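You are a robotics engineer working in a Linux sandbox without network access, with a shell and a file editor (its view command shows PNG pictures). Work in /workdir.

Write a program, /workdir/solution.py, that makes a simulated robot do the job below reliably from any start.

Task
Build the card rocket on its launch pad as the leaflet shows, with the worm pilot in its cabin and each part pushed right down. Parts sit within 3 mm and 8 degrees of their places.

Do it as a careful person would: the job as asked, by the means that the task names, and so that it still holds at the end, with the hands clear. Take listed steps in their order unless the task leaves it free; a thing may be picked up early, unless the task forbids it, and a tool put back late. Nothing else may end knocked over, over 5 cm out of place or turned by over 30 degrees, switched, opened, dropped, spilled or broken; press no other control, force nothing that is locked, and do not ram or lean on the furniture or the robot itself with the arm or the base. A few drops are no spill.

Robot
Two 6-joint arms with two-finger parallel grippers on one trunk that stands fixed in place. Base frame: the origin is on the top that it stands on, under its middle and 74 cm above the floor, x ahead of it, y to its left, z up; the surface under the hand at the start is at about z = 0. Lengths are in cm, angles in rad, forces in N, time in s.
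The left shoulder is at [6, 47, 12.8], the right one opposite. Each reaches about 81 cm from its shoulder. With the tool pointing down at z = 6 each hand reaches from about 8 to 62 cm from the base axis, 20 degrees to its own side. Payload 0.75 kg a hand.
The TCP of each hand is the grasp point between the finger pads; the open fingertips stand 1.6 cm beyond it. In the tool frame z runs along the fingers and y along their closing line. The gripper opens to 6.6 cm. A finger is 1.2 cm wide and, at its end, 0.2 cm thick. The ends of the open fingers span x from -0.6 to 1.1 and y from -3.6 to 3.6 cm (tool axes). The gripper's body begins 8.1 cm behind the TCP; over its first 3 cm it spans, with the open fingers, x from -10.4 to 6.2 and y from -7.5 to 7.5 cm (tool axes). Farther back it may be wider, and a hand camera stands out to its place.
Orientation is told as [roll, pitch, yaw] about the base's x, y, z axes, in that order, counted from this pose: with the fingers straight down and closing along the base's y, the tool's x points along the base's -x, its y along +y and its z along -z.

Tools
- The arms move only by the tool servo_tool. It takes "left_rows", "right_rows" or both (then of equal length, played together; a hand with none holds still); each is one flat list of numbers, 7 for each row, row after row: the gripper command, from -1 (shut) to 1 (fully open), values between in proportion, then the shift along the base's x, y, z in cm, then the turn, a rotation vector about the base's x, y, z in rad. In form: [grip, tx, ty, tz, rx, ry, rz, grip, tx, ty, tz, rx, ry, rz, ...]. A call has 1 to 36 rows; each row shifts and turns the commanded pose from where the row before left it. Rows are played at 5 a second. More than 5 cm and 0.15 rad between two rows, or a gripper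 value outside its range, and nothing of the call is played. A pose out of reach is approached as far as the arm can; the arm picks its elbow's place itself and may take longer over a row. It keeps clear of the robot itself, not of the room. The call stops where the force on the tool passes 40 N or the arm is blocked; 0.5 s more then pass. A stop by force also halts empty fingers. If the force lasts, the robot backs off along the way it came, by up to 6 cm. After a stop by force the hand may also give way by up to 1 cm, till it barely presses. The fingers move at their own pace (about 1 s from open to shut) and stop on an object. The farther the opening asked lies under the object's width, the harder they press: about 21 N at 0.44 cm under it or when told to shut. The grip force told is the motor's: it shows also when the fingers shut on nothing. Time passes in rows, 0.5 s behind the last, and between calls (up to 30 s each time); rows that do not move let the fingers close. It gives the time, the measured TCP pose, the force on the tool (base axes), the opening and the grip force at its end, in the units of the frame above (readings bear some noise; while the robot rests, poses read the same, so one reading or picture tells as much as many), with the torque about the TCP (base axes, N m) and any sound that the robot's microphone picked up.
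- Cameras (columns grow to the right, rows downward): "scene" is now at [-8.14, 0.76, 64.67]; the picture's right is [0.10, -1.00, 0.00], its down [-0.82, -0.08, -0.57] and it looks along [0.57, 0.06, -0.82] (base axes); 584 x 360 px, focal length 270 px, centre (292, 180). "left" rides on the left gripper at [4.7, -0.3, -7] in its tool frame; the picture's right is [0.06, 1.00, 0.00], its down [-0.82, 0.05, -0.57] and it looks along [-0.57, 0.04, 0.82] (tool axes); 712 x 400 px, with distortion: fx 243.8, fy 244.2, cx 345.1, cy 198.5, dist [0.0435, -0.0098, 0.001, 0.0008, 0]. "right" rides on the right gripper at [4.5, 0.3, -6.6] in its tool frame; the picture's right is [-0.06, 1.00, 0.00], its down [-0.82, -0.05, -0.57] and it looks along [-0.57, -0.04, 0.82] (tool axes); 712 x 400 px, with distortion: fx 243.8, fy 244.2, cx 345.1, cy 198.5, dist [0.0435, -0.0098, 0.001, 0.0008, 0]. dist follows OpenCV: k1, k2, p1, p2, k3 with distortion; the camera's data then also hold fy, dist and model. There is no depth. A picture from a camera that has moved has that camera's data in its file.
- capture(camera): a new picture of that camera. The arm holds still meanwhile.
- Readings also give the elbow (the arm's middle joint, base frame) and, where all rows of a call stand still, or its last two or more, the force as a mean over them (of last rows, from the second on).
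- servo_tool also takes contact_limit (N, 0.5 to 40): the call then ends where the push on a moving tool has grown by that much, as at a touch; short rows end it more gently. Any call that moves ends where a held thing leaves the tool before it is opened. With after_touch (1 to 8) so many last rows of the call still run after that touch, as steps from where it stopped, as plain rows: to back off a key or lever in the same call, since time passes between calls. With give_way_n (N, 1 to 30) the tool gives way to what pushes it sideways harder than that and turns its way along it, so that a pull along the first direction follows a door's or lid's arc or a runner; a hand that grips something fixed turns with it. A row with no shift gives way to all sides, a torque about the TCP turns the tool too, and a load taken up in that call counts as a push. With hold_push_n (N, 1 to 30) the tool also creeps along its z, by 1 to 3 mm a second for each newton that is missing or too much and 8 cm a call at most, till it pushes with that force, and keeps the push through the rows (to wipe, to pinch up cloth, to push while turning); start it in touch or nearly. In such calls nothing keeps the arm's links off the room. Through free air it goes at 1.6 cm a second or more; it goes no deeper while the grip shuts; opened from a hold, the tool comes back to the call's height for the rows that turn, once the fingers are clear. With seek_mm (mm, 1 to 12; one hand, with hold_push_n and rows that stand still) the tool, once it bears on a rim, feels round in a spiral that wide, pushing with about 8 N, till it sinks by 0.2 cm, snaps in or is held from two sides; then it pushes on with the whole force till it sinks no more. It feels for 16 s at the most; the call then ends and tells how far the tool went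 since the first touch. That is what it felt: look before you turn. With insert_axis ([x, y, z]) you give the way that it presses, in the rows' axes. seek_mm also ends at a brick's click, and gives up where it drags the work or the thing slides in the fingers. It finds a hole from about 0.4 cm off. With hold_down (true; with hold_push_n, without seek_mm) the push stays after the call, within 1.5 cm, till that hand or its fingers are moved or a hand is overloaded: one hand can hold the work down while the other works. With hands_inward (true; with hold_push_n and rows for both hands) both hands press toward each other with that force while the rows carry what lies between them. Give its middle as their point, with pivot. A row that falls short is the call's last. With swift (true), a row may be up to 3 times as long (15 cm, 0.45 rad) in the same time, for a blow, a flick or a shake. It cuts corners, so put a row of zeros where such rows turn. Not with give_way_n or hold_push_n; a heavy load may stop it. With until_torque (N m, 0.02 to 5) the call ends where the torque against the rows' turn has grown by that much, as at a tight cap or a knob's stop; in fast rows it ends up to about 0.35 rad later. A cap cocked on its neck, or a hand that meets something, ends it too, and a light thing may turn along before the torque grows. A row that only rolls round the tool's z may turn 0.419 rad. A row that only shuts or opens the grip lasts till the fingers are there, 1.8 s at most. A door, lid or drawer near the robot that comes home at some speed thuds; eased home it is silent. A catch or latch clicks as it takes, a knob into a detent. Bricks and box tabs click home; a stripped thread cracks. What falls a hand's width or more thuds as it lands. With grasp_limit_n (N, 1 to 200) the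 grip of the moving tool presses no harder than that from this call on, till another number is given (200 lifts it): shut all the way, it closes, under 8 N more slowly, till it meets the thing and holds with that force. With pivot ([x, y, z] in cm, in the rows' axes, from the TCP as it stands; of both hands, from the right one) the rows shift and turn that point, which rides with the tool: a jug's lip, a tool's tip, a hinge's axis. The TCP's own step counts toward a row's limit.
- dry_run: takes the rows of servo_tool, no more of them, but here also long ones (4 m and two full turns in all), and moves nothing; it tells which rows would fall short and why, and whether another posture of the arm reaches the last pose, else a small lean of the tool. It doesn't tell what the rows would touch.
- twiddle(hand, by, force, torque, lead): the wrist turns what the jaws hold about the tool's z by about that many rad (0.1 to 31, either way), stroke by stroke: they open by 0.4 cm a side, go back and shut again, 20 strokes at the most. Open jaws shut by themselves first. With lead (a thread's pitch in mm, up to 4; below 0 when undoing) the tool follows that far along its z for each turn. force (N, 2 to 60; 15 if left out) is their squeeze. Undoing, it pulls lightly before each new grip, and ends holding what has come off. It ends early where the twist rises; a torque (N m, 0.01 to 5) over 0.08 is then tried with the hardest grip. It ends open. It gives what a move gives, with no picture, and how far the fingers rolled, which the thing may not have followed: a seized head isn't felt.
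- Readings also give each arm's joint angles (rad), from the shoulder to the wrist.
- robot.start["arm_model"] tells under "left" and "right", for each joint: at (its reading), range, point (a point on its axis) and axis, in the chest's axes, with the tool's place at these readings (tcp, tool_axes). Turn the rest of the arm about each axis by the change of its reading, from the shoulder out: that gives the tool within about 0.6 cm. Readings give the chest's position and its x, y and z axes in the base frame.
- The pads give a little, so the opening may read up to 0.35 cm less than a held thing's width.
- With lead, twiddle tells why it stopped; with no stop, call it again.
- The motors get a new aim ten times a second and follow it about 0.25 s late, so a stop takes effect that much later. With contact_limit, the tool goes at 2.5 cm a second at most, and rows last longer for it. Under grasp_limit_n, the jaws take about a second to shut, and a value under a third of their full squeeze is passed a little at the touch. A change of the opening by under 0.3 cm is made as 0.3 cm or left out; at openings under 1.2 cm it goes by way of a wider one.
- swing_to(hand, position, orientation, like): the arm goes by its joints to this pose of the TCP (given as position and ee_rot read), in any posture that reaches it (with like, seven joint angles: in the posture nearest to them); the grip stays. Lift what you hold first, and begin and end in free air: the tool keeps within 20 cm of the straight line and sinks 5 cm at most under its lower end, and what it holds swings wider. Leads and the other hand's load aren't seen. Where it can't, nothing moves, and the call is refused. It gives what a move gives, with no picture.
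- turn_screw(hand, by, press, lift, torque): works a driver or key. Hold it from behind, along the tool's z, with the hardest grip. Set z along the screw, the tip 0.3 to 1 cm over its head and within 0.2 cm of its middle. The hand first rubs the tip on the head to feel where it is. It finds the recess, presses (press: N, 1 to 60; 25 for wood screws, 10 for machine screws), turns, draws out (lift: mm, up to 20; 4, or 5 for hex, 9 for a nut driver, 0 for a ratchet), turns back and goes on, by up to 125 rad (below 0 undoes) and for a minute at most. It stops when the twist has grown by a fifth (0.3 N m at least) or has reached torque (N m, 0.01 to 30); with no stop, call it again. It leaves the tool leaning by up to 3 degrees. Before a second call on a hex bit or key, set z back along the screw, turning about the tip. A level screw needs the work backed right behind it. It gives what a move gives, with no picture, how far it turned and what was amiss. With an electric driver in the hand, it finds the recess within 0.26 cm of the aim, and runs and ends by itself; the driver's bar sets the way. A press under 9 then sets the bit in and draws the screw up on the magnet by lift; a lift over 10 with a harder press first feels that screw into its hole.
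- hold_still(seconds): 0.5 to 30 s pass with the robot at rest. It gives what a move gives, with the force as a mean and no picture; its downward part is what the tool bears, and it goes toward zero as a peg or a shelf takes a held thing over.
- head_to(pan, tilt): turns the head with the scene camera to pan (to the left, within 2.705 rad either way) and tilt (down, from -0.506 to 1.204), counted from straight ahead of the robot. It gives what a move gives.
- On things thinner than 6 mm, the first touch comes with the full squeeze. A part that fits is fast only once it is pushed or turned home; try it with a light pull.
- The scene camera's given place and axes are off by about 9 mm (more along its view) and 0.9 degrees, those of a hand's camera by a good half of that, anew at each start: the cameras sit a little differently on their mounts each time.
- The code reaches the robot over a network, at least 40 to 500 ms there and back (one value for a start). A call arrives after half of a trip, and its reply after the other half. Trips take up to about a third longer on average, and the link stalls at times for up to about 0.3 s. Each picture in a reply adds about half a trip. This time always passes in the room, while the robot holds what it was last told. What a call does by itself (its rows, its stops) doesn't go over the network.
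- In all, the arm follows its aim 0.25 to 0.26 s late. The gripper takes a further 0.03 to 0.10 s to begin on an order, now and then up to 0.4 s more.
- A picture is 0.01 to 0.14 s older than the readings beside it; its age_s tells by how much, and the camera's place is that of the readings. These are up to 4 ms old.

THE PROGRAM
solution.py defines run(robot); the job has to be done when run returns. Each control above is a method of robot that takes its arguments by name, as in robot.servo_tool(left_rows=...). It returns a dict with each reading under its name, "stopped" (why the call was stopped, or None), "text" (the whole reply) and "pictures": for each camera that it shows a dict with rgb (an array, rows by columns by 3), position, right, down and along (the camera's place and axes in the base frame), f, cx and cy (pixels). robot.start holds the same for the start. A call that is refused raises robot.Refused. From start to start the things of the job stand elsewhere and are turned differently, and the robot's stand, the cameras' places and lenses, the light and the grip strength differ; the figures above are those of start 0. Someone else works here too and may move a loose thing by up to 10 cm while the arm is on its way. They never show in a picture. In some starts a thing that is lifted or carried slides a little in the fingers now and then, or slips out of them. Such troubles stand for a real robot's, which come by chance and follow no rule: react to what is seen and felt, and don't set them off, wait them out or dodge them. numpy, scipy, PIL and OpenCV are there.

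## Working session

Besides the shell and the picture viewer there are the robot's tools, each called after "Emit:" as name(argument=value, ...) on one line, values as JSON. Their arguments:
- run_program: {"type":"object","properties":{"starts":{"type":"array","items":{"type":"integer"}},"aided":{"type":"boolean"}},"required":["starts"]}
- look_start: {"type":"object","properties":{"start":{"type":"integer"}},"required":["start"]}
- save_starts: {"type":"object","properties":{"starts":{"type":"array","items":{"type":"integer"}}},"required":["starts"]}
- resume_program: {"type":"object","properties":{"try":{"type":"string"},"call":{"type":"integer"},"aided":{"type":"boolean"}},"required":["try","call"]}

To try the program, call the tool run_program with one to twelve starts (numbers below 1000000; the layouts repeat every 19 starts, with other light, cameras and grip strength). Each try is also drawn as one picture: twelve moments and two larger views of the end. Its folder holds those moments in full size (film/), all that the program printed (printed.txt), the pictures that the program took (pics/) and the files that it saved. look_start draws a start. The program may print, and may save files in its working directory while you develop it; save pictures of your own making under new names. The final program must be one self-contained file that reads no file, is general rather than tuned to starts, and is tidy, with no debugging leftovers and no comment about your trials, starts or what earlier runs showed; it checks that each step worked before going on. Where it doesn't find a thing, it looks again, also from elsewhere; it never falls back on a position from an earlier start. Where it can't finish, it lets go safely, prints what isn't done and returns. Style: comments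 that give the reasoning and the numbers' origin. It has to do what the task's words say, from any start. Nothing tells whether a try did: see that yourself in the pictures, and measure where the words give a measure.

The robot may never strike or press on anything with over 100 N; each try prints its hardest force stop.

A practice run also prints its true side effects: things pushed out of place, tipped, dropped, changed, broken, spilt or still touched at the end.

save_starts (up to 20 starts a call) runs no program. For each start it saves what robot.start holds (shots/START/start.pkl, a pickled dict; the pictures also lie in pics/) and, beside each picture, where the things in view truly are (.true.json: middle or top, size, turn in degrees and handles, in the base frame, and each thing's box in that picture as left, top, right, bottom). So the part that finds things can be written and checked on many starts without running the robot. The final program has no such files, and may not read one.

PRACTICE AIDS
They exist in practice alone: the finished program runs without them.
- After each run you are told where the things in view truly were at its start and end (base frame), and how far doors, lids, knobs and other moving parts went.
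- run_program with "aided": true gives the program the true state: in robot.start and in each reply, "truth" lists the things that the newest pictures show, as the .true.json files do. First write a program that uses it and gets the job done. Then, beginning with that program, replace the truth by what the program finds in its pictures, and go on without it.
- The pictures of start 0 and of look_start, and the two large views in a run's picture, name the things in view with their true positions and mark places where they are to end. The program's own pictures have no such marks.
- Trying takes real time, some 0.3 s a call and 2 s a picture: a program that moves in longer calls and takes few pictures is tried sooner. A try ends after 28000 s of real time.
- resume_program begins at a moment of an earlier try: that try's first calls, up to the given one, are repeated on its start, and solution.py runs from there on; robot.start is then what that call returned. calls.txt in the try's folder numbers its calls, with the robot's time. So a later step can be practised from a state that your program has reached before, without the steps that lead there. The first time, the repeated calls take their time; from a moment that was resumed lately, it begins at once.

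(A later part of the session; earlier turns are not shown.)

```bash
cd /workdir/dev; cat p4_view.py p5_arm.py
```

```text
# ---------------------------------------------------------------- pictures

FIXED = np.zeros(6)


def loose(shift, tilt, yaw=None, rise=None):
    """How far (standard deviations) a fit may shift and turn something in its own axes."""
    return np.array([shift, shift, shift if rise is None else rise,
                     tilt, tilt, tilt if yaw is None else yaw], float)


class Body:
    """A shape at a pose. A fit may move it by `spread`, and moves it along with its carrier."""

    def __init__(self, shape, T, spread=FIXED, carrier=None):
        self.shape, self.pose, self.spread, self.carrier = shape, T, spread, carrier


class View(Body):
    """One picture with its lens, its camera's pose and each paint's likeness."""

    def __init__(self, picture, white=None):
        axes = np.column_stack([picture[k] for k in ("right", "down", "along")])
        super().__init__(None, pose(Rotation.from_matrix(axes).as_matrix(), picture["position"]))
        self.fingers = []               # (shape, pose in the camera) of what rides with it
        self.rgb = np.asarray(picture["rgb"], np.float32)
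        self.focal = np.array([picture["f"], picture.get("fy", picture["f"])], float)
        # The lens data count from the picture's corner, the arrays from the first pixel's middle.
        self.centre = np.array([picture["cx"], picture["cy"]], float) - 0.5
        self.dist = np.array(picture.get("dist", np.zeros(5)), float)
        self.size = np.array(self.rgb.shape[1::-1])
        self.white = self.find_white() if white is None else white
        self.likeness = paint_likeness(cv2.GaussianBlur(self.rgb, (0, 0), 0.7) / self.white)

    def find_white(self):
        """The camera's colour cast, from the table, wall and paper, which are bright and grey."""
        pixels = self.rgb[::3, ::3].reshape(-1, 3)
        top = pixels.max(1)
        pale = (top > 90) & (top < 245) & (pixels.min(1) > 0.65 * top)
        pale &= pixels[:, 0] > 0.9 * pixels[:, 1]
        if pale.sum() < 100:
            return np.ones(3, np.float32)
        return np.median(pixels[pale] / pixels[pale, 1:2], axis=0)

    def project(self, points):
        depth = np.maximum(points[..., 2], 1e-3)
        x, y = points[..., 0] / depth, points[..., 1] / depth
        k1, k2, p1, p2, k3 = self.dist
        r2 = np.minimum(x * x + y * y, 3.5)     # the lens formula folds back beyond the corners
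        gain = 1 + r2 * (k1 + r2 * (k2 + r2 * k3))
        return np.stack([x * gain + 2 * p1 * x * y + p2 * (r2 + 2 * x * x),
                         y * gain + 2 * p2 * x * y + p1 * (r2 + 2 * y * y)],
                        -1) * self.focal + self.centre

    def rays(self, pixels):
        flat = ((np.asarray(pixels, float) - self.centre) / self.focal).reshape(-1, 1, 2)
        flat = cv2.undistortPoints(flat, np.eye(3), self.dist).reshape(-1, 2)
        return np.column_stack([flat, np.ones(len(flat))])

    def holds(self, pixels, margin=3):
        return ((pixels > margin) & (pixels < self.size - 1 - margin)).all(-1)

    def colours(self, pixels):
        return cv2.remap(self.rgb, pixels.astype(np.float32), None, cv2.INTER_CUBIC,
                         borderMode=cv2.BORDER_REPLICATE)

    def suits(self, own, other, pixels):
        """How well pixels suit one side of an edge between two paints."""
        column, row = np.moveaxis(np.clip(np.rint(pixels), 0, self.size - 1).astype(int), -1, 0)
        return np.where(own == NONE, 1 - OWN_COLOUR[other] * self.likeness[other, row, column],
                        self.likeness[own, row, column])


def cast(bodies, rays):
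    """Depth and paint of the first face on each ray. Bodies: (shape, pose in the camera)."""
    depth, paint = np.full(len(rays), np.inf), np.full(len(rays), NONE)
    for shape, T in bodies:
        a, b, c = np.moveaxis(apply(T, shape.triangles), 1, 0)
        ab = np.cross(a, b)
        volume = (ab * c).sum(1)
        front = np.flatnonzero(volume < 0)
        a, b, c = a[front], b[front], c[front]
        u, v, w = rays @ ab[front].T, rays @ np.cross(b, c).T, rays @ np.cross(c, a).T
        ray, face = np.nonzero((u < 0) & (v < 0) & (w < 0))
        hit = volume[front[face]] / (u[ray, face] + v[ray, face] + w[ray, face])
        order = np.argsort(-hit)
        order = order[hit[order] < depth[ray[order]]]
        depth[ray[order]] = hit[order]
        paint[ray[order]] = shape.triangle_paints[front[face[order]]]
    return depth, paint


class Outline:
    """Points along the edges of one body that a view should show, with the paints beside them."""

    def __init__(self, view, shape, T, bodies, spacing=3.0):
        lines, paints = shape.lines(inverse(T)[:3, 3])
        ends = apply(T, lines)
        pixels = np.minimum(np.linalg.norm(np.diff(view.project(ends), axis=1)[:, 0], axis=1), 600)
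        total = np.r_[0, np.cumsum(pixels + 1e-6)]
        steps = np.arange(spacing / 2, total[-1], spacing)
        line = np.searchsorted(total, steps) - 1
        share = ((steps - total[line]) / (pixels[line] + 1e-6))[:, None]
        points = lines[line, 0] * (1 - share) + lines[line, 1] * share
        seen = apply(T, points)
        at = view.project(seen)
        along = unit(view.project(seen + 0.01 * unit(ends[line, 1] - ends[line, 0])) - at)
        across = np.column_stack([-along[:, 1], along[:, 0]])
        paints = paints[line]
        keep = np.flatnonzero(view.holds(at) & (seen[:, 2] > 1))
        if len(keep):
            rays = [seen[keep] / seen[keep, 2:]] + [
                view.rays(at[keep] + step * across[keep]) for step in (-1.8, 1.8)]
            depth, paint = cast(bodies, np.concatenate(rays))
            beside = paint.reshape(3, -1)[1:].T
            paints[keep] = np.where(paints[keep] < 0, beside, paints[keep])
            shown = depth[:len(keep)] > seen[keep, 2] - 0.08
            if FINGER not in shape.triangle_paints:
                shown &= (beside != FINGER).all(1)
            keep = keep[shown & (paints[keep] != NONE).any(1)]
        self.view, self.points, self.at = view, points[keep], at[keep]
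        self.along, self.across, self.paints = along[keep], across[keep], paints[keep]
        self.crease = self.paints[:, 0] == self.paints[:, 1]

    def strength(self, offsets):
        """How sharp and how well coloured an edge lies at offsets across each point.

        The offsets are half a pixel apart; the outermost four on each side get no answer.
        """
        spots = self.at[:, None] + offsets[:, None] * self.across[:, None]
        colours = sum(self.view.colours(spots + step * self.along[:, None])
                      for step in (-1.2, 0, 1.2)) / 3
        slope = np.linalg.norm(colours[:, 6:-2] - colours[:, 2:-6]
                               + colours[:, 5:-3] - colours[:, 3:-5], axis=2) / 3
        left, right = self.paints[:, :1], self.paints[:, 1:]
        return slope, (self.view.suits(left, right, spots[:, :-8])
                       * self.view.suits(right, left, spots[:, 8:]))

    def match(self, reach):
        """Find each point's edge within reach (pixels): its offset and a weight from 0 to 1."""
        self.offset, self.weight = np.zeros((2, len(self.at)))
        if not len(self.at):
            return
        offsets = np.arange(-reach - 2.5, reach + 2.6, 0.5)
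        slope, suits = self.strength(offsets)
        before, here, after = slope[:, :-2], slope[:, 1:-1], slope[:, 2:]
        offsets = offsets[5:-5]
        # Picture grain makes slopes of about 2 grey levels a pixel, true edges of 5 to 50.
        merit = ((here >= before) & (here > after)) * suits[:, 1:-1] * here ** 2 / (here ** 2 + 25)
        best = (np.arange(len(merit)),
                (merit * here ** 0.3 / (1 + (1.5 * offsets / reach) ** 2)).argmax(1))
        bend = np.minimum(before[best] - 2 * here[best] + after[best], -1e-6)
        self.offset = offsets[best[1]] + np.clip(0.25 * (before - after)[best] / bend, -0.25, 0.25)
        self.weight = merit[best] * np.where(self.crease, 0.5 * (reach <= 3), 1.0)

    def errors(self, T):
        moved = self.view.project(apply(T, self.points)) - self.at
        return (moved * self.across).sum(1) - self.offset


class Fit:
    """Least-squares fit of bodies and cameras, so that the bodies' edges fall on the pictures'.

    Edges are sought within each of the reaches (pixels) in turn. `hiding` only covers things.
    """

    def __init__(self, views, bodies, hiding=(), reaches=(8, 5, 3, 2, 2), spacing=3.0):
        self.movable = [thing for thing in [*views, *bodies] if thing.spread.any()]
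        self.spread = np.concatenate([thing.spread for thing in self.movable] + [[]])
        self.pairs = list(itertools.product(views, bodies))
        self.x = np.zeros(len(self.spread))     # in units of the spread
        for reach in reaches:
            self.outlines = []
            for view in views:
                seen = [(body.shape, self.in_view(view, body, self.x))
                        for body in [*bodies, *hiding]]
                self.outlines += [Outline(view, *own, seen + view.fingers, spacing)
                                  for own in seen[:len(bodies)]]
            for outline in self.outlines:
                outline.match(reach)
            if self.movable:
                self.improve(reach)

    def improve(self, reach):
        weight = np.concatenate([outline.weight for outline in self.outlines])
        error = self.errors(self.x)
        slopes = np.column_stack([(self.errors(self.x + step) - error) * 1e3 if spread
                                  else 0 * error for step, spread
                                  in zip(1e-3 * np.eye(len(self.x)), self.spread)])
        step = np.zeros(len(self.x))
        for tolerance in np.geomspace(reach, max(reach / 4, 0.5), 6):
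            # Neighbouring points err together, so each counts as if it were a pixel out.
            w = weight / (1 + ((error + slopes @ step) / tolerance) ** 2) ** 2
            w = w / max(1, reach / 3) ** 2
            self.normal = slopes.T @ (w[:, None] * slopes) + np.eye(len(step))
            step = -np.linalg.solve(self.normal, slopes.T @ (w * error) + self.x)
        self.x = self.x + step

    def pose(self, thing, x=None):
        x = self.x if x is None else x
        T = thing.pose
        if thing in self.movable:
            T = T @ nudge((x * self.spread)[6 * self.movable.index(thing):])
        if thing.carrier:
            T = self.pose(thing.carrier, x) @ inverse(thing.carrier.pose) @ T
        return T

    def in_view(self, view, body, x):
        return inverse(self.pose(view, x)) @ self.pose(body, x)

    def errors(self, x):
        return np.concatenate([outline.errors(self.in_view(*pair, x))
                               for outline, pair in zip(self.outlines, self.pairs)])

    def hits(self, body, view=None):
        """For each point of a body's outline, whether an edge lies where the fit puts it."""
        return np.concatenate([
            ((outline.weight > 0.2) & (np.abs(outline.errors(self.in_view(*pair, self.x))) < 1))[
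                ~outline.crease]
            for outline, pair in zip(self.outlines, self.pairs)
            if pair[1] is body and view in (None, pair[0])])

    def found(self, body, view=None):
        """The share of a body's outline that was found; a dozen points are too few to tell."""
        hits = self.hits(body, view)
        return hits.sum() / max(len(hits), 16)


def slide_over(view, shape, T, hiding, reach):
    """Slide a body across the view by up to `reach` (cm): its best pose and merit (0 to 1)."""
    to_camera = inverse(view.pose)
    T = to_camera @ T
    bodies = [(shape, T)] + [(body.shape, to_camera @ body.pose) for body in hiding]
    middle = apply(T, shape.points.mean(0))
    scale = view.focal[0] / max(middle[2], 1)   # pixels to the cm
    stride = max(1, round(reach * scale / 10))
    outline = Outline(view, shape, T, bodies + view.fingers, spacing=2.0 + stride)
    use = ~outline.crease
    if use.sum() < 8:
        return view.pose @ T, 0.0
    at, across, paints = outline.at[use], outline.across[use], outline.paints[use]
    steps = stride * np.arange(-10, 11)
    shifts = np.stack(np.meshgrid(steps, steps), -1).reshape(-1, 2)
    sides = [at[:, None] + shifts + k * (1 + 0.7 * stride) * across[:, None] for k in (-1, 1)]
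    contrast = ((view.colours(sides[0]) - view.colours(sides[1])) ** 2).sum(2)
    merit = contrast / (contrast + 15 ** 2)
    for k in (0, 1):
        merit = merit * view.suits(paints[:, k, None], paints[:, 1 - k, None], sides[k])
    merit = merit.mean(0)
    ray = view.rays(view.project(middle) + shifts[merit.argmax()])[0]
    return view.pose @ shifted(T, unit(ray) * length(middle) - middle), float(merit.max())


# ---------------------------------------------------------------- arms

DOWN = np.diag([-1.0, 1.0, -1.0])       # tool axes at roll = pitch = yaw = 0
JOINTS = [0, 1, 3, 4, 5, 6]             # the third of the seven readings is a dummy
FULL_OPENING = 6.6
PINCH = np.array([0.25, 0.0, 1.2])      # the fingers toe in, so they bear here, near their tips
# Friction keeps each joint this far behind its command: half the slack measured on reversing it.
TRAIL = np.array([0.003, 0.019, 0.007, 0.004, 0.003, 0.004])


class Trouble(Exception):
    """A step did not work."""


def tool_pose(at, yaw, lean, roll=0.0):
    """The tool pointing down, leant so that the fingers reach out along the yaw."""
    return pose(turn(yaw * Z) @ turn(-lean * Y) @ turn(roll * X) @ DOWN, at)


def between(A, B, share):
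    g = gap(A, B) * share
    return pose(turn(g[3:]) @ A[:3, :3], A[:3, 3] + g[:3])


def box_points(low, high, step):
    """Points on the faces of a box, at most `step` apart."""
    axes = [np.linspace(a, b, math.ceil((b - a) / step) + 1) for a, b in zip(low, high)]
    points = np.array(list(itertools.product(*axes)))
    return points[((points == low) | (points == high)).any(1)]


def finger_points():
    corners = np.array([[(x, y, z) for x in (x0, (x0 + x1) / 2, x1) for y in (y0, y1)]
                        for z, x0, x1, y0, y1 in WHOLE_FINGER])
    return np.concatenate([np.linspace(a, b, 6).reshape(-1, 3)
                           for a, b in zip(corners, corners[1:])])


HAND_POINTS = np.concatenate([box_points(*box, 2.6) for box in HAND_BOXES])
FINGER_POINTS = finger_points()


def hand_points(opening):
    finger = FINGER_POINTS + opening / 2 * Y
    return np.concatenate([finger, finger * [1, -1, 1], HAND_POINTS])


class Arm:
    """One arm. Its `joints` and poses are true ones: the readings plus calibrated offsets."""

    def __init__(self, robot, side):
        self.robot, self.side = robot, side
        start = robot.start
        model = start["arm_model"][side]
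        chest = pose(np.array(start["chest axes"]).T, start["chest position"])
        self.rest = np.array(model["at"])[JOINTS]
        self.limits = np.array(model["range"])[JOINTS]
        self.axes = unit(np.array(model["axis"])[JOINTS]) @ chest[:3, :3].T
        self.points = apply(chest, np.array(model["point"])[JOINTS])
        self.rest_tool = chest @ pose(
            Rotation.from_matrix(np.array(model["tool_axes"]).T).as_matrix(), model["tcp"])
        self.shoulder = self.points[1]
        self.wrist = apply(inverse(self.rest_tool), self.points[4])     # in tool axes
        self.offsets, self.mount_error = np.zeros(6), np.zeros(6)
        self.lag = np.zeros(6)          # command minus reading
        self.grip = 1.0
        self.load = None                # the part that it holds, and that part's pose in the tool
        self.hear(start)
        self.first_view = View(start["pictures"][side])
        self.given_mount = inverse(self.chain(self.read)[0]) @ self.first_view.pose

    def links(self, joints):
        """The tool's pose, each joint's axis and a point on each axis."""
        R, shift, axes, points = np.eye(3), np.zeros(3), [], []
        for axis, point, angle in zip(self.axes, self.points, joints - self.rest):
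            axes.append(R @ axis)
            points.append(R @ point + shift)
            R = R @ turn(axis * angle)
            shift = points[-1] - R @ point
        return pose(R, shift) @ self.rest_tool, np.array(axes), np.array(points)

    def chain(self, joints):
        """The tool's pose, and the matrix that turns joint steps into its shift and turn."""
        T, axes, points = self.links(joints)
        return T, np.vstack([np.cross(axes, T[:3, 3] - points).T, axes.T])

    def solve(self, T, joints):
        """The joint angles near the given ones that put the tool at T, or None."""
        for _ in range(25):
            here, slopes = self.chain(joints)
            miss = gap(here, T)
            if length(miss[:3]) < 1e-3 and length(miss[3:]) < 1e-4:
                return joints
            step = np.linalg.lstsq(slopes, miss, rcond=None)[0]
            joints = joints + step * min(1, 0.5 / np.abs(step).max())
        return None

    def azimuth(self, point):
        return heading(point - self.shoulder)

    def stretch(self, T):
        """Shoulder to wrist; the arm is straight at 60.6."""
        return length(apply(T, self.wrist) - self.shoulder)

    def posture(self, T, near=None):
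        """Joint angles for a pose, well within reach and the joints' ranges, or None."""
        if not 16 < self.stretch(T) < 58.5:
            return None
        seed = near
        if near is None:
            swung = wrap(self.azimuth(apply(T, self.wrist)) - self.azimuth(self.points[4]))
            seed = np.array([self.rest[0] + swung * self.axes[0, 2], 0.0, 1.5, 0.0, 1.4, 0.0])
            seed[5] = -gap(self.chain(seed)[0], T)[3:] @ T[:3, 2]
        joints = self.solve(T, seed)
        if joints is None:
            return None
        if near is None:
            if joints[4] < 0:
                joints = joints * [1, 1, 1, 1, -1, 1] + [0, 0, 0, math.pi, 0, math.pi]
            joints = wrap(joints)
        return joints if self.allows(joints) else None

    def allows(self, joints):
        """Control is lost where the arm is straight or the wrist's two rolls line up."""
        inside = np.minimum(joints - self.limits[:, 0], self.limits[:, 1] - joints).min() > 0.1
        return inside and joints[2] > 0.5 and joints[4] > 0.25

    def room(self, joints, points, solids):
        """How far the forearm, and points that ride with the tool, stay from solids."""
        T, _, hinges = self.links(joints)
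        return min(clearance(apply(T, points), solids),
                   clearance(np.linspace(hinges[2], hinges[4], 7), solids) - LIMB)

    def solids(self):
        T, _, hinges = self.links(self.joints)
        forearm = hinges[4] - hinges[2]
        return hand_solids(T) + [box(pose(turn(swing(Z, forearm)), hinges[2]),
                                     [-LIMB, -LIMB, 0], [LIMB, LIMB, length(forearm)])]

    def hear(self, reply):
        def reading(name):
            return np.array(reply[f"{self.side}_{name}"], float)
        T = pose(Rotation.from_euler("xyz", reading("ee_rot")).as_matrix() @ DOWN,
                 reading("position"))
        # Angles read in steps of 0.1 degree (0.0005 rad rms), the position in steps of 0.1 mm.
        joints = reading("joint angles")[JOINTS]
        here, slopes = self.chain(joints)
        sureness = np.repeat([0.1, 1.0], 3)
        self.read = joints + np.linalg.lstsq(
            np.vstack([slopes * sureness[:, None], np.eye(6)]),
            np.r_[gap(here, T) * sureness, np.zeros(6)], rcond=None)[0]
        self.opening, self.force = float(reading("opening")), reading("wrist_force")

    @property
    def joints(self):
        return self.read + self.offsets

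    @property
    def tool(self):
        return self.chain(self.joints)[0]

    @property
    def mount(self):
        return self.given_mount @ nudge(self.mount_error)

    def fingers(self, T, shapes=FINGERS):
        return [(shape, T @ pose(at=side * self.opening / 2 * Y))
                for shape, side in zip(shapes, (1, -1))]

    def look(self):
        """A picture from the hand's camera, with the readings and the tool's pose that go with it."""
        view = View(self.robot.capture(camera=self.side)["pictures"][self.side],
                    self.first_view.white)
        view.read = self.solve(view.pose @ inverse(self.given_mount), self.read)
        view.tool = self.chain(view.read + self.offsets)[0]
        view.pose = view.tool @ self.mount
        view.fingers = self.fingers(inverse(self.mount))
        return view

    def play(self, commands, **options):
        """Send the command through true joint positions."""
        commands = [q - self.offsets for q in commands]
        poses = [self.chain(q)[0] for q in [self.read + self.lag] + commands]
        rows = []
        for A, B in zip(poses, poses[1:]):
            step = gap(A, B)
            count = math.ceil(max(length(step[:3]) / 4.9, length(step[3:]) / 0.148, 1))
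            rows += [[float(self.grip)] + (step / count).tolist()] * count
        for first in range(0, len(rows), 36):
            flat = [value for row in rows[first:first + 36] for value in row]
            reply = self.robot.servo_tool(**{f"{self.side}_rows": flat}, **options)
            self.hear(reply)
            if reply["stopped"] or "out of reach" in reply["text"]:
                self.lag = np.zeros(6)  # the robot has taken its command back to where it is
                raise Trouble(f"the {self.side} arm stopped: {reply['stopped'] or 'out of reach'}")
        self.lag = commands[-1] - self.read

    def follow(self, path):
        """Go through joint positions, leading each joint by its trail."""
        self.lag = lead = np.clip(self.lag, -TRAIL, TRAIL)
        commands = []
        for before, q in zip([self.joints] + path, path):
            step = q - before
            lead = lead + (np.sign(step) * TRAIL - lead) * np.minimum(np.abs(step) / 0.001, 1)
            commands.append(q + lead)
        self.play(commands)
        self.lag = lead                 # what it misses by beyond that is sag, and stays

    def sweep(self, stops):
        """Joint positions on straight lines between stops, about 3 cm of the tool's way apart."""
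        path = []
        for a, b in zip(stops, stops[1:]):
            count = math.ceil(max(np.abs((b - a) / [0.06, 0.06, 0.08, 0.12, 0.12, 0.13]).max(), 1))
            path += list(np.linspace(a, b, count + 1)[1:]) + [b]    # a pause keeps the corner
        return path[:-1]

    def move(self, goal, pace=1.5):
        """Take the tool along a straight line, by `pace` cm a row."""
        start, path = self.tool, [self.joints]
        step = gap(start, goal)
        count = math.ceil(max(length(step[:3]) / pace, length(step[3:]) / 0.08, 1))
        for k in range(1, count + 1):
            path.append(self.solve(between(start, goal, k / count), path[-1]))
            if path[-1] is None:
                raise Trouble(f"the {self.side} arm cannot reach that far")
        self.follow(path[1:])

    def steer(self, shift):
        """Shift the command itself. Sideways the tool follows within about 0.5 mm."""
        slopes = self.chain(self.joints)[1]
        self.play([self.joints + self.lag + np.linalg.solve(slopes, np.r_[shift, 0, 0, 0])])

    def miss(self, goal, point):
        return apply(goal, point) - apply(self.tool, point)

    def settle(self, goal, within, point=PINCH):
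        """Bring a point of the tool down on its goal, never up: the shoulder has 2 cm of slack."""
        self.move(shifted(goal, 0.25 * Z), 0.6)
        for _ in range(8):
            miss = self.miss(goal, point)
            miss[2] = np.clip(miss[2], -0.3, 0)
            if length(miss * [1, 1, 0.4]) < within:
                break
            self.steer(miss)
        LOG('settled', self.miss(goal, point), gap(self.tool, goal)[3:])

    def push_down(self, goal, point, guided):
        """Go down till a goal is reached or the way is blocked.

        Below the height `guided` the work itself leads the tool, so it is hardly steered.
        """
        stalled, miss = 0, self.miss(goal, point)
        while miss[2] < 0.2:
            gain, drop = (1.0, 0.25) if -miss[2] > guided else (0.3, 0.3)
            self.steer(gain * miss * [1, 1, 0] - drop * Z)
            before, miss = miss, self.miss(goal, point)
            stalled = stalled + 1 if miss[2] - before[2] < 0.08 else 0
            LOG('push', stalled, miss, gap(self.tool, goal)[3:], self.force)
            # A stalled step adds about 3 N, and parts slide in the fingers from 10 N on. But the
            # arm also sticks for a few steps in free air, where the force reads under 5 N.
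            if stalled >= (1 if -miss[2] < 0.15 else 3 if self.force[2] > 5 else 6):
                break

    def relax(self):
        """Take the springs' load off what the hand presses on."""
        self.play([self.joints + np.clip(self.lag, -TRAIL / 2, TRAIL / 2)])

    def set_opening(self, width, **options):
        self.grip = np.clip(2 * width / FULL_OPENING - 1, -1, 1)
        self.play([self.joints + self.lag] * 3, **options)
```

```bash
cd /workdir/dev; cat p6_room.py p7_see.py
```

```text
# ---------------------------------------------------------------- the room

LIMB = 4.0      # half the forearm's thickness, with its motors
WALL = -58.0    # the wall on the right stands at y = -60 or beyond; the elbow is 2 cm thicker


def box(T, low, high):
    """A solid: the pose of its middle, its half sizes, and whether it is round about its z."""
    low, high = np.array(low, float), np.array(high, float)
    return T @ pose(at=(low + high) / 2), (high - low) / 2, False


def hand_solids(tool):
    open_fingers = [([-2.5, -6.5, -8], [2.5, 6.5, -2]), ([-1.5, -5, -2], [1.5, 5, 1.6])]
    return [box(tool, *corners) for corners in HAND_BOXES + open_fingers]


def clearance(points, solids):
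    """The least distance from points to solids (below zero inside them)."""
    least = np.inf
    for T, half, is_round in solids:
        p = np.abs((points - T[:3, 3]) @ T[:3, :3])
        beyond = (np.column_stack([np.hypot(p[:, 0], p[:, 1]), p[:, 2]]) - half[1:] if is_round
                  else p - half)
        outside = np.sqrt((np.maximum(beyond, 0) ** 2).sum(1))
        least = min(least, (outside + np.minimum(beyond.max(1), 0)).min())
    return least


class Room:
    """What is known of the table, and moving the arms without touching any of it."""

    def __init__(self, robot):
        self.robot = robot
        self.arms = [Arm(robot, side) for side in ("left", "right")]
        self.board = None               # the pose of the board: its mat, racks and leaflet
        self.pad, self.parts = make_pad(), make_parts()
        self.built = []                 # the parts that sit on the pad

    def other(self, arm):
        return self.arms[arm is self.arms[0]]

    def things(self, without=()):
        """The pad and the parts, as far as they are known and not in a hand."""
        held = [arm.load[0] for arm in self.arms if arm.load]
        return [thing for thing in [self.pad] + self.parts
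                if thing.pose is not None and thing not in held and thing not in without]

    def ground(self):
        solids = [box(pose(), [-200, -200, -10], [200, 200, 0])]
        if self.board is not None:
            solids.append(box(self.board, np.r_[-MAT_HALF, 0], np.r_[MAT_HALF, MAT_TOP]))
        return solids

    def fixtures(self):
        """The wall, the head's pole (with the distance that the robot keeps), leaflet and racks."""
        solids = [box(pose(), [-200, -200, 0], [200, WALL, 200]),
                  (pose(at=[-2, 0, 30]), np.array([6.0, 6.0, 30.0]), True)]
        if self.board is not None:
            solids += [box(self.board @ LEAFLET, [0, -21, 0], [8, 21, 29.7])]
            solids += [box(self.board @ T, [-0.85, -5.5, 0], [0.85, 5.5, 2.3]) for T in RACKS]
        return solids

    def obstacles(self, without=()):
        return self.fixtures() + [thing.solid() for thing in self.things(without)]

    def floor(self, points, under=None):
        """The height of what a thing at these places stands on."""
        height = MAT_TOP * (np.abs(apply(inverse(self.board), points)[..., :2]) < MAT_HALF).all(-1)
        if under is not self.pad and self.pad.pose is not None:
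            on_pad = np.abs(apply(inverse(self.pad.pose), points)[..., :2]) < self.pad.half[:2]
            height = np.where(on_pad.all(-1), MAT_TOP + PAD_HEIGHT, height)
        return height

    def room_for(self, arm, more=()):
        """A function that tells how much room the arm and its load have in a posture."""
        points = hand_points(arm.opening)
        if arm.load:
            part, held = arm.load
            points = np.concatenate([points, apply(held, part.plain.points[::3])])
        solids = self.ground() + self.obstacles() + self.other(arm).solids() + list(more)
        return lambda joints: arm.room(joints, points, solids)

    def route(self, arm, goal):
        """Joint positions on a free way to a posture, or None."""
        room, start = self.room_for(arm), arm.joints
        ends = [(arm.chain(q)[0][:3, 3], room(q)) for q in (start, goal)]

        def free(joints):
            # Two centimetres cover the sag and the corners cut; near tight ends less must do.
            at = arm.chain(joints)[0][:3, 3]
            needed = min([2.0] + [had - 0.2 + 0.2 * length(at - end) for end, had in ends])
            return arm.allows(joints) and room(joints) > needed
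        # The straight way first, then ever wider detours, most of them upward.
        chance = np.random.default_rng(0)
        for size in np.linspace(0, 1, 300):
            detours = size * chance.normal([0, -0.3, -0.25, 0, 0, 0], [0.3, 0.3, 0.4, 0, 0.2, 0],
                                           (2, 6))
            stops = [start + detours[0], goal + detours[1]] if size else []
            if all(map(free, stops)):
                path = arm.sweep([start] + stops + [goal])
                if all(map(free, path[:-1])):
                    return path
        return None

    def go(self, arm, joints):
        path = None if joints is None else self.route(arm, joints)
        if path is None:
            raise Trouble(f"no free way for the {arm.side} arm")
        arm.follow(path)

    def park(self, arm):
        """High up beside the board, out of the head camera's and the other arm's way."""
        at = arm.shoulder * [1, 0.7, 0] + [22, 0, 24]
        joints = arm.posture(tool_pose(at, arm.azimuth(at), 0.1))
        if np.abs(joints - arm.joints).max() > 0.1:
            self.go(arm, joints)

    def aim(self, arm, target, distance, yaw, lean, roll=0.0, margin=2.0, more=(), facing=None):
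        """Point the arm's camera at a target, from as near the wished side as is free.

        With `facing`, it should look along that line, one way or the other.
        """
        room = self.room_for(arm, more)
        in_the_way = self.obstacles() + self.other(arm).solids() + list(more)
        # The fingers leave the picture free up to 0.45 rad from the tool's z; aim at the middle.
        sight, options = np.array([-math.sin(0.25), 0, math.cos(0.25)]), []
        for farther, aside, tilt in itertools.product(
                (0, 3, 7, 11), np.arange(-10, 11) * 0.2, np.arange(-5, 3) * 0.15):
            T = tool_pose([0, 0, 0], yaw + aside, min(lean + tilt, 1.0), roll)
            T = shifted(T, target - apply(T, arm.mount[:3, 3] + (distance + farther) * sight))
            cost = length([farther / 12, aside, tilt / 0.6])
            if facing is not None:
                cost += 5 * max(0.65 - abs(facing @ T[:3, :3] @ sight), 0)
            options.append((cost, T))
        for _, T in sorted(options, key=first):
            joints = arm.posture(T)
            line = target - np.arange(6, distance, 1.5)[:, None] * (T[:3, :3] @ sight)
            if joints is not None and clearance(line, in_the_way) > 1 and room(joints) > margin:
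                path = self.route(arm, joints)
                if path:
                    return arm.follow(path)
        raise Trouble(f"the {arm.side} camera cannot get a view")


# ---------------------------------------------------------------- finding things

SEEN = 0.6      # the share of its outline that shows that a thing is there


class Survey(Room):
    """Calibrates the arms and cameras on the pad, and finds the things."""

    def __init__(self, robot):
        super().__init__(robot)
        self.head_error = pose()        # the head camera's true pose in its given one

    def look_round(self):
        for arm in self.arms:
            self.park(arm)
        view = View(self.robot.capture(camera="scene")["pictures"]["scene"])
        view.pose = view.pose @ self.head_error
        return view

    def bodies(self, without=()):
        """All that is known and can hide something."""
        return [Body(FITTINGS, self.board)] + [Body(thing.plain, thing.pose)
                                               for thing in self.things(without)]

    def find_board(self, view):
        """The mat is the largest green patch. The leaflet hides its far edge."""
        green = cv2.morphologyEx((view.likeness[MAT] > 0.5).astype(np.uint8), cv2.MORPH_CLOSE,
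                                 np.ones((3, 3)))
        count, labels, stats, _ = cv2.connectedComponentsWithStats(green)
        if count < 2:
            raise Trouble("the board is not in sight")
        pixels = np.argwhere(labels == 1 + stats[1:, cv2.CC_STAT_AREA].argmax())[:, ::-1]
        rays, eye = view.rays(pixels) @ view.pose[:3, :3].T, view.pose[:3, 3]
        points = eye + rays * (MAT_TOP - eye[2]) / rays[:, 2:]
        yaw = wrap(math.radians(cv2.minAreaRect(points[:, :2].astype(np.float32))[2]), math.pi / 2)
        low, high = np.percentile(points @ turn(yaw * Z), [0.5, 99.5], axis=0)
        T = pose(turn(yaw * Z)) @ pose(at=[low[0] + MAT_HALF[0], (low[1] + high[1]) / 2, 0])
        mat = Body(MAT_SHAPE, T, loose(2.0, 0, yaw=0.05, rise=0))
        fit = Fit([view], [mat], [Body(FITTINGS, T, carrier=mat)], reaches=(8, 6, 5, 4))
        self.board = fit.pose(mat)

    def likely_spots(self, thing, view):
        """The free places on the table where the view shows most of a thing's colour."""
        like = np.clip(5 * view.likeness[thing.paint] - 4, 0, 1)
        if thing.paint == WHITE:        # so is the table, but it is plain
            grey = view.rgb.mean(2)
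            like = like * np.clip(np.abs(grey - cv2.GaussianBlur(grey, (0, 0), 2)) / 12, 0, 1)
        grid = np.stack(np.meshgrid(np.arange(-10, 62.0), np.arange(-45, 46.0), 0), -1)[:, :, 0]
        grid[..., 2] = self.floor(grid, thing) + min(thing.half[2], 2.4)
        seen = apply(inverse(view.pose), grid)
        heat = cv2.remap(cv2.GaussianBlur(like, (0, 0), 1.5), view.project(seen).astype(np.float32),
                         None, cv2.INTER_LINEAR) * (seen[..., 2] > 5)
        # What is known already may have the same colour: the leaflet's drawings above all.
        lit = heat > 0.02
        known = [(body.shape, inverse(view.pose) @ body.pose) for body in self.bodies([thing])]
        depth, paint = cast(known + view.fingers, seen[lit] / seen[lit][:, 2:])
        heat[lit] *= (depth > seen[lit][:, 2]) & (paint != thing.paint)
        heat = cv2.GaussianBlur(heat, (0, 0), 0.5 * thing.half[0])
        peaks = (heat == cv2.dilate(heat, np.ones((7, 7)))) & (heat > max(0.03, 0.3 * heat.max()))
        return grid[peaks][np.argsort(-heat[peaks])][:6]

    def stood(self, thing, R, ray_from, ray_to):
        """The pose at which a thing so turned rests with its middle on a ray."""
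        rise = -((thing.plain.points - thing.middle) @ R[2]).min()
        centre = ray_to
        for _ in range(2):
            share = (self.floor(centre, thing) + rise - ray_from[2]) / (ray_to[2] - ray_from[2])
            centre = ray_from + share * (ray_to - ray_from)
        return pose(R, centre - R @ thing.middle)

    def refit(self, thing, T, views, reaches=(8, 5, 3, 2, 2)):
        """Fit a thing that rests near a pose: the share of its outline found, and its pose."""
        if thing is self.pad:
            spread = loose(1.0, 0, yaw=0.1, rise=0)
        else:
            spread = loose(0.5, 0.15, yaw=0 if thing.round else 0.1)
        body = Body(thing.plain, T, spread)
        fit = Fit(views, [body], self.bodies([thing]), reaches, spacing=2.0)
        return min(fit.found(body, view) for view in views), fit.pose(body)

    def search_at(self, thing, view, spot):
        """Try each way of resting near a spot: the share found and the pose of the best."""
        hiding, eye, tries = self.bodies([thing]), view.pose[:3, 3], []
        for R in thing.attitudes(heading(self.board[:, 0])):
            T, merit = slide_over(view, thing.plain, self.stood(thing, R, eye, spot), hiding, 3)
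            tries.append((merit, self.stood(thing, R, eye, apply(T, thing.middle))))
        reach = round(2 + 0.5 * view.focal[0] / length(spot - eye))     # half a centimetre
        # Far off, several ways look alike; upright is the likeliest.
        tries.sort(key=lambda entry: -entry[0] - 0.15 * (tilt_of(entry[1]) < 0.1))
        return max((self.refit(thing, T, [view], (reach, 3, 2, 2)) for _, T in tries[:5]),
                   key=lambda entry: entry[0] + 0.2 / reach * math.cos(tilt_of(entry[1])))

    def search(self, thing, view):
        """The poses at which a view may show a thing, the likeliest first."""
        taken = [other.solid() for other in self.things([thing]) if other not in self.built]
        leaflet = box(self.board @ LEAFLET, [-1, -21, -2], [30, 21, 40])
        finds = []
        for rank, spot in enumerate(self.likely_spots(thing, view)):
            share, T = self.search_at(thing, view, spot)
            LOG('  spot', thing.name, spot, share, apply(T, thing.middle))
            if share > SEEN - 0.1 and clearance(apply(T, [thing.middle]), taken + [leaflet]) > 0:
                finds.append((share - 0.03 * rank, T))
        return [T for _, T in sorted(finds, key=first, reverse=True)]

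    def update(self, view):
        """See where the pad and the loose parts are now; somebody may have moved them."""
        def gone(thing):
            if thing.pose is None:
                return True
            share, T = self.refit(thing, thing.pose, [view], (3, 2, 2))
            LOG('  there', thing.name, share, apply(T, thing.middle) - thing.centre)
            return share < SEEN or length(apply(T, thing.middle) - thing.centre) > 1
        if gone(self.pad):
            self.find_pad(view)
        lost = [part for part in self.parts[len(self.built):] if gone(part)]
        for part in lost:
            part.pose = None
        # The cabin comes last, as it is the likeliest to be mistaken.
        for part in sorted(lost, key=lambda part: part.paint == WHITE):
            part.pose = next(iter(self.search(part, view)), None)

    def move_pad(self, T):
        """The pad is at a new pose, and the rocket with it."""
        for part in self.built:
            part.pose = T @ inverse(self.pad.pose) @ part.pose
        self.pad.pose = T

    def find_pad(self, view):
        finds = self.search(self.pad, view)
        if not finds:
            raise Trouble("the launch pad is not in sight")
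        self.move_pad(finds[0])

    def fit_fingers(self, arm):
        """Where the camera sits on the hand, from the fingers: it is off by up to 2 cm."""
        view, fits = arm.first_view, []
        bodies = [Body(*finger) for finger in arm.fingers(pose(), FINGER_ENDS)]
        view.spread = loose(0.4, 0.01, rise=0.8)
        for along in (-1.6, -0.8, 0, 0.8, 1.6):
            view.pose = arm.given_mount @ pose(at=along * Z)
            fit = Fit([view], bodies, reaches=(16, 12, 8, 5, 3, 2))
            fits.append((np.mean([fit.found(body) for body in bodies]), fit.pose(view), fit.normal))
        share, mount, normal = max(fits, key=first)
        LOG('fingers', arm.side, share, gap(pose(), inverse(arm.given_mount) @ mount))
        if share < 0.4:
            mount, normal = arm.given_mount, np.eye(6)
        return (gap(pose(), inverse(arm.given_mount) @ mount),
                np.linalg.cholesky(normal).T / view.spread)

    def sight_pad(self, view):
        """The pad's pose in a hand camera's view, or None."""
        hiding = self.bodies([self.pad])
        tries = [slide_over(view, self.pad.plain, turned(self.pad.pose, a * Z), hiding, 3)
                 for a in (-0.08, -0.04, 0, 0.04, 0.08)]
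        body = Body(self.pad.plain, max(tries, key=lambda entry: entry[1])[0], loose(1.0, 0.05))
        fit = Fit([view], [body], hiding, reaches=(12, 8, 5, 3, 2, 2))
        LOG('sight', fit.found(body), len(fit.hits(body)), gap(self.pad.pose, fit.pose(body)))
        return inverse(view.pose) @ fit.pose(body) if fit.found(body) > SEEN else None

    def adjust(self, sightings, mounts):
        """Find the joint offsets, camera mounts and pad pose that explain the sightings best."""
        before = self.pad.pose

        def misses(x):
            for arm, values in zip(self.arms, x[3:].reshape(2, 12)):
                arm.offsets, arm.mount_error = values[:6].copy(), values[6:].copy()
            self.pad.pose = before @ pose(turn(x[2] * Z), [x[0], x[1], 0])
            return np.array([gap(arm.chain(view.read + arm.offsets)[0] @ arm.mount @ seen,
                                 self.pad.pose) for arm, view, seen in sightings])

        def residuals(x):
            # Sightings repeat to about 0.7 mm and 0.004 rad; offsets are a few degrees at most.
            return np.concatenate(
                [(misses(x) / np.repeat([0.07, 0.004], 3)).ravel()]
                + [np.r_[arm.offsets / 0.04, 0.5 * sureness @ (arm.mount_error - mount)]
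                   for arm, (mount, sureness) in zip(self.arms, mounts)])
        x = np.concatenate([np.zeros(3)] + [np.r_[a.offsets, a.mount_error] for a in self.arms])
        left = misses(least_squares(residuals, x, loss="soft_l1", x_scale="jac", max_nfev=12).x)
        # All else was placed by the head camera as the pad was, so it moves along.
        change = self.pad.pose @ inverse(before)
        self.board = change @ self.board
        for part in self.things([self.pad]):
            part.pose = change @ part.pose
        return left

    def calibrate_arms(self, mounts):
        """The joints read off by fixed angles. Views of the pad from all round tell them."""
        sightings = []
        for arm in self.arms:
            for k, (distance, yaw, lean, roll) in enumerate([
                    (32, 0, 0.4, 0), (26, 0.7, 0.3, 0.25), (28, 0.3, 0.85, -0.1),
                    (22, -0.3, 0.7, 0.3), (24, -0.8, 0.3, -0.25), (21, 0, 0.1, 0),
                    (34, 0.1, 0.6, -0.35)]):
                top = apply(self.pad.pose, PAD_HEIGHT * Z)
                # Till the first views are in, the hand may be 5 cm from where it seems to be.
                self.aim(arm, top, distance, arm.azimuth(top) + yaw, lean, roll,
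                         margin=max(6 - 2 * k, 3))
                view = arm.look()
                seen = self.sight_pad(view)
                if seen is not None:
                    sightings.append((arm, view, seen))
                    misses = self.adjust(sightings, mounts)
            self.park(arm)
            if sum(entry[0] is arm for entry in sightings) < 6:
                raise Trouble("the launch pad was not where it had been seen")
        LOG('calib', len(sightings), np.abs(misses).max(0), misses.std(0))
        for arm in self.arms:
            LOG(arm.side, np.degrees(arm.offsets), arm.mount_error)
        if np.abs(misses[:, :3]).max() > 0.4:
            raise Trouble("the views of the launch pad do not agree")
        return sightings

    def calibrate_head(self, view):
        """Set the head camera right by the pad, which the hands have placed."""
        given = view.pose @ inverse(self.head_error)
        view.spread = loose(1.5, 0.02)
        pad, mat = Body(self.pad.plain, self.pad.pose), Body(MAT_SHAPE, self.board)
        mat.spread = loose(1.0, 0, yaw=0.03, rise=0)
        hiding = [Body(FITTINGS, self.board, carrier=mat)] + self.bodies([self.pad])[1:]
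        fit = Fit([view], [pad, mat], hiding, reaches=(6, 4, 3, 2, 2), spacing=2.0)
        LOG('head', fit.found(pad), fit.found(mat), gap(given, fit.pose(view)))
        self.head_error, self.board = inverse(given) @ fit.pose(view), fit.pose(mat)

    def orient_pad(self, sightings):
        """As in the leaflet, the red card follows the grain (x) and the pilot faces us (y)."""
        side = np.r_[np.arange(-6.5, -1, 0.25), np.arange(1, 6.5, 0.25)]     # beside the slots
        grid = np.stack(np.meshgrid(side, side, PAD_HEIGHT), -1)[:, :, 0]
        ripple = np.zeros(2)
        for _, view, seen in sightings:
            here, *beside = (view.colours(view.project(apply(seen, grid + step))).mean(2)
                             for step in (0 * X, 0.3 * X, 0.3 * Y))
            ripple += np.median(np.abs(np.array(beside) - here), axis=(1, 2))
        LOG('grain', ripple)
        T = turned(self.pad.pose, math.pi / 2 * (ripple[0] > ripple[1]) * Z)
        self.pad.pose = turned(T, math.pi * (T[0, 1] > 0) * Z)

    def prepare(self):
        mounts = [self.fit_fingers(arm) for arm in self.arms]
        for arm, (mount, _) in zip(self.arms, mounts):
            arm.mount_error = mount
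        view = self.look_round()
        self.find_board(view)
        self.update(view)
        pad_seen = self.pad.pose
        sightings = self.calibrate_arms(mounts)
        seen_from = self.pad.pose @ inverse(pad_seen) @ view.pose
        self.head_error = self.head_error @ inverse(view.pose) @ seen_from
        view.pose = seen_from
        self.calibrate_head(view)
        self.orient_pad(sightings)

    def spin(self, part, T, views, hiding):
        """Turn a round part about its axis till its slits, windows or eyes are where they show."""
        def merit(angle):
            body = Body(part.shape, T @ pose(turn(angle * Z)))
            fit = Fit(views, [body], hiding, reaches=(2,), spacing=1.5)
            return sum((outline.weight[~outline.crease] - 0.4).sum() for outline in fit.outlines)
        angles = np.arange(0, part.period, min(0.15, part.period / 16))
        merits = np.array([merit(angle) for angle in angles])
        LOG('spin', part.name, merits.max() - np.median(merits), (merits - np.median(merits)).round())
        return T @ pose(turn(angles[merits.argmax()] * Z))

    def inspect(self, part):
        """Look at a part closely from two sides. False if it is not where it was seen."""
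        spot, views = part.centre, []
        arm = min(self.arms, key=lambda arm: length(arm.shoulder - spot))
        self.park(self.other(arm))
        arm.set_opening(FULL_OPENING)
        # From the robot's side first, where the cards in their racks show their faces.
        side = math.copysign(1, arm.shoulder[1])
        for distance, yaw, lean in ((20, 0.8 * side, 0.5), (17, -0.4 * side * part.round, 0.3)):
            self.aim(arm, spot, distance, arm.azimuth(spot) + yaw, lean)
            views.append(arm.look())
            if len(views) == 1:
                share, T = self.search_at(part, views[0], spot)
            else:
                share, T = self.refit(part, T, views)
            spot = apply(T, part.middle)
            LOG('inspect', part.name, share, spot, math.degrees(tilt_of(T)))
            if share < SEEN - 0.1:
                return False
        if part.marked:
            T = self.spin(part, T, views, self.bodies([part]))
        part.pose, part.views = T, views
        return True

    def locate(self, part):
        """Find a part's exact pose."""
        view = self.look_round()
        self.update(view)
        if part.pose is not None and self.inspect(part):
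            return
        view = self.look_round()
        part.pose = None
        for part.pose in self.search(part, view):
            if self.inspect(part):
                return
        part.pose = None
        raise Trouble(f"the {part.name} is not in sight")
```

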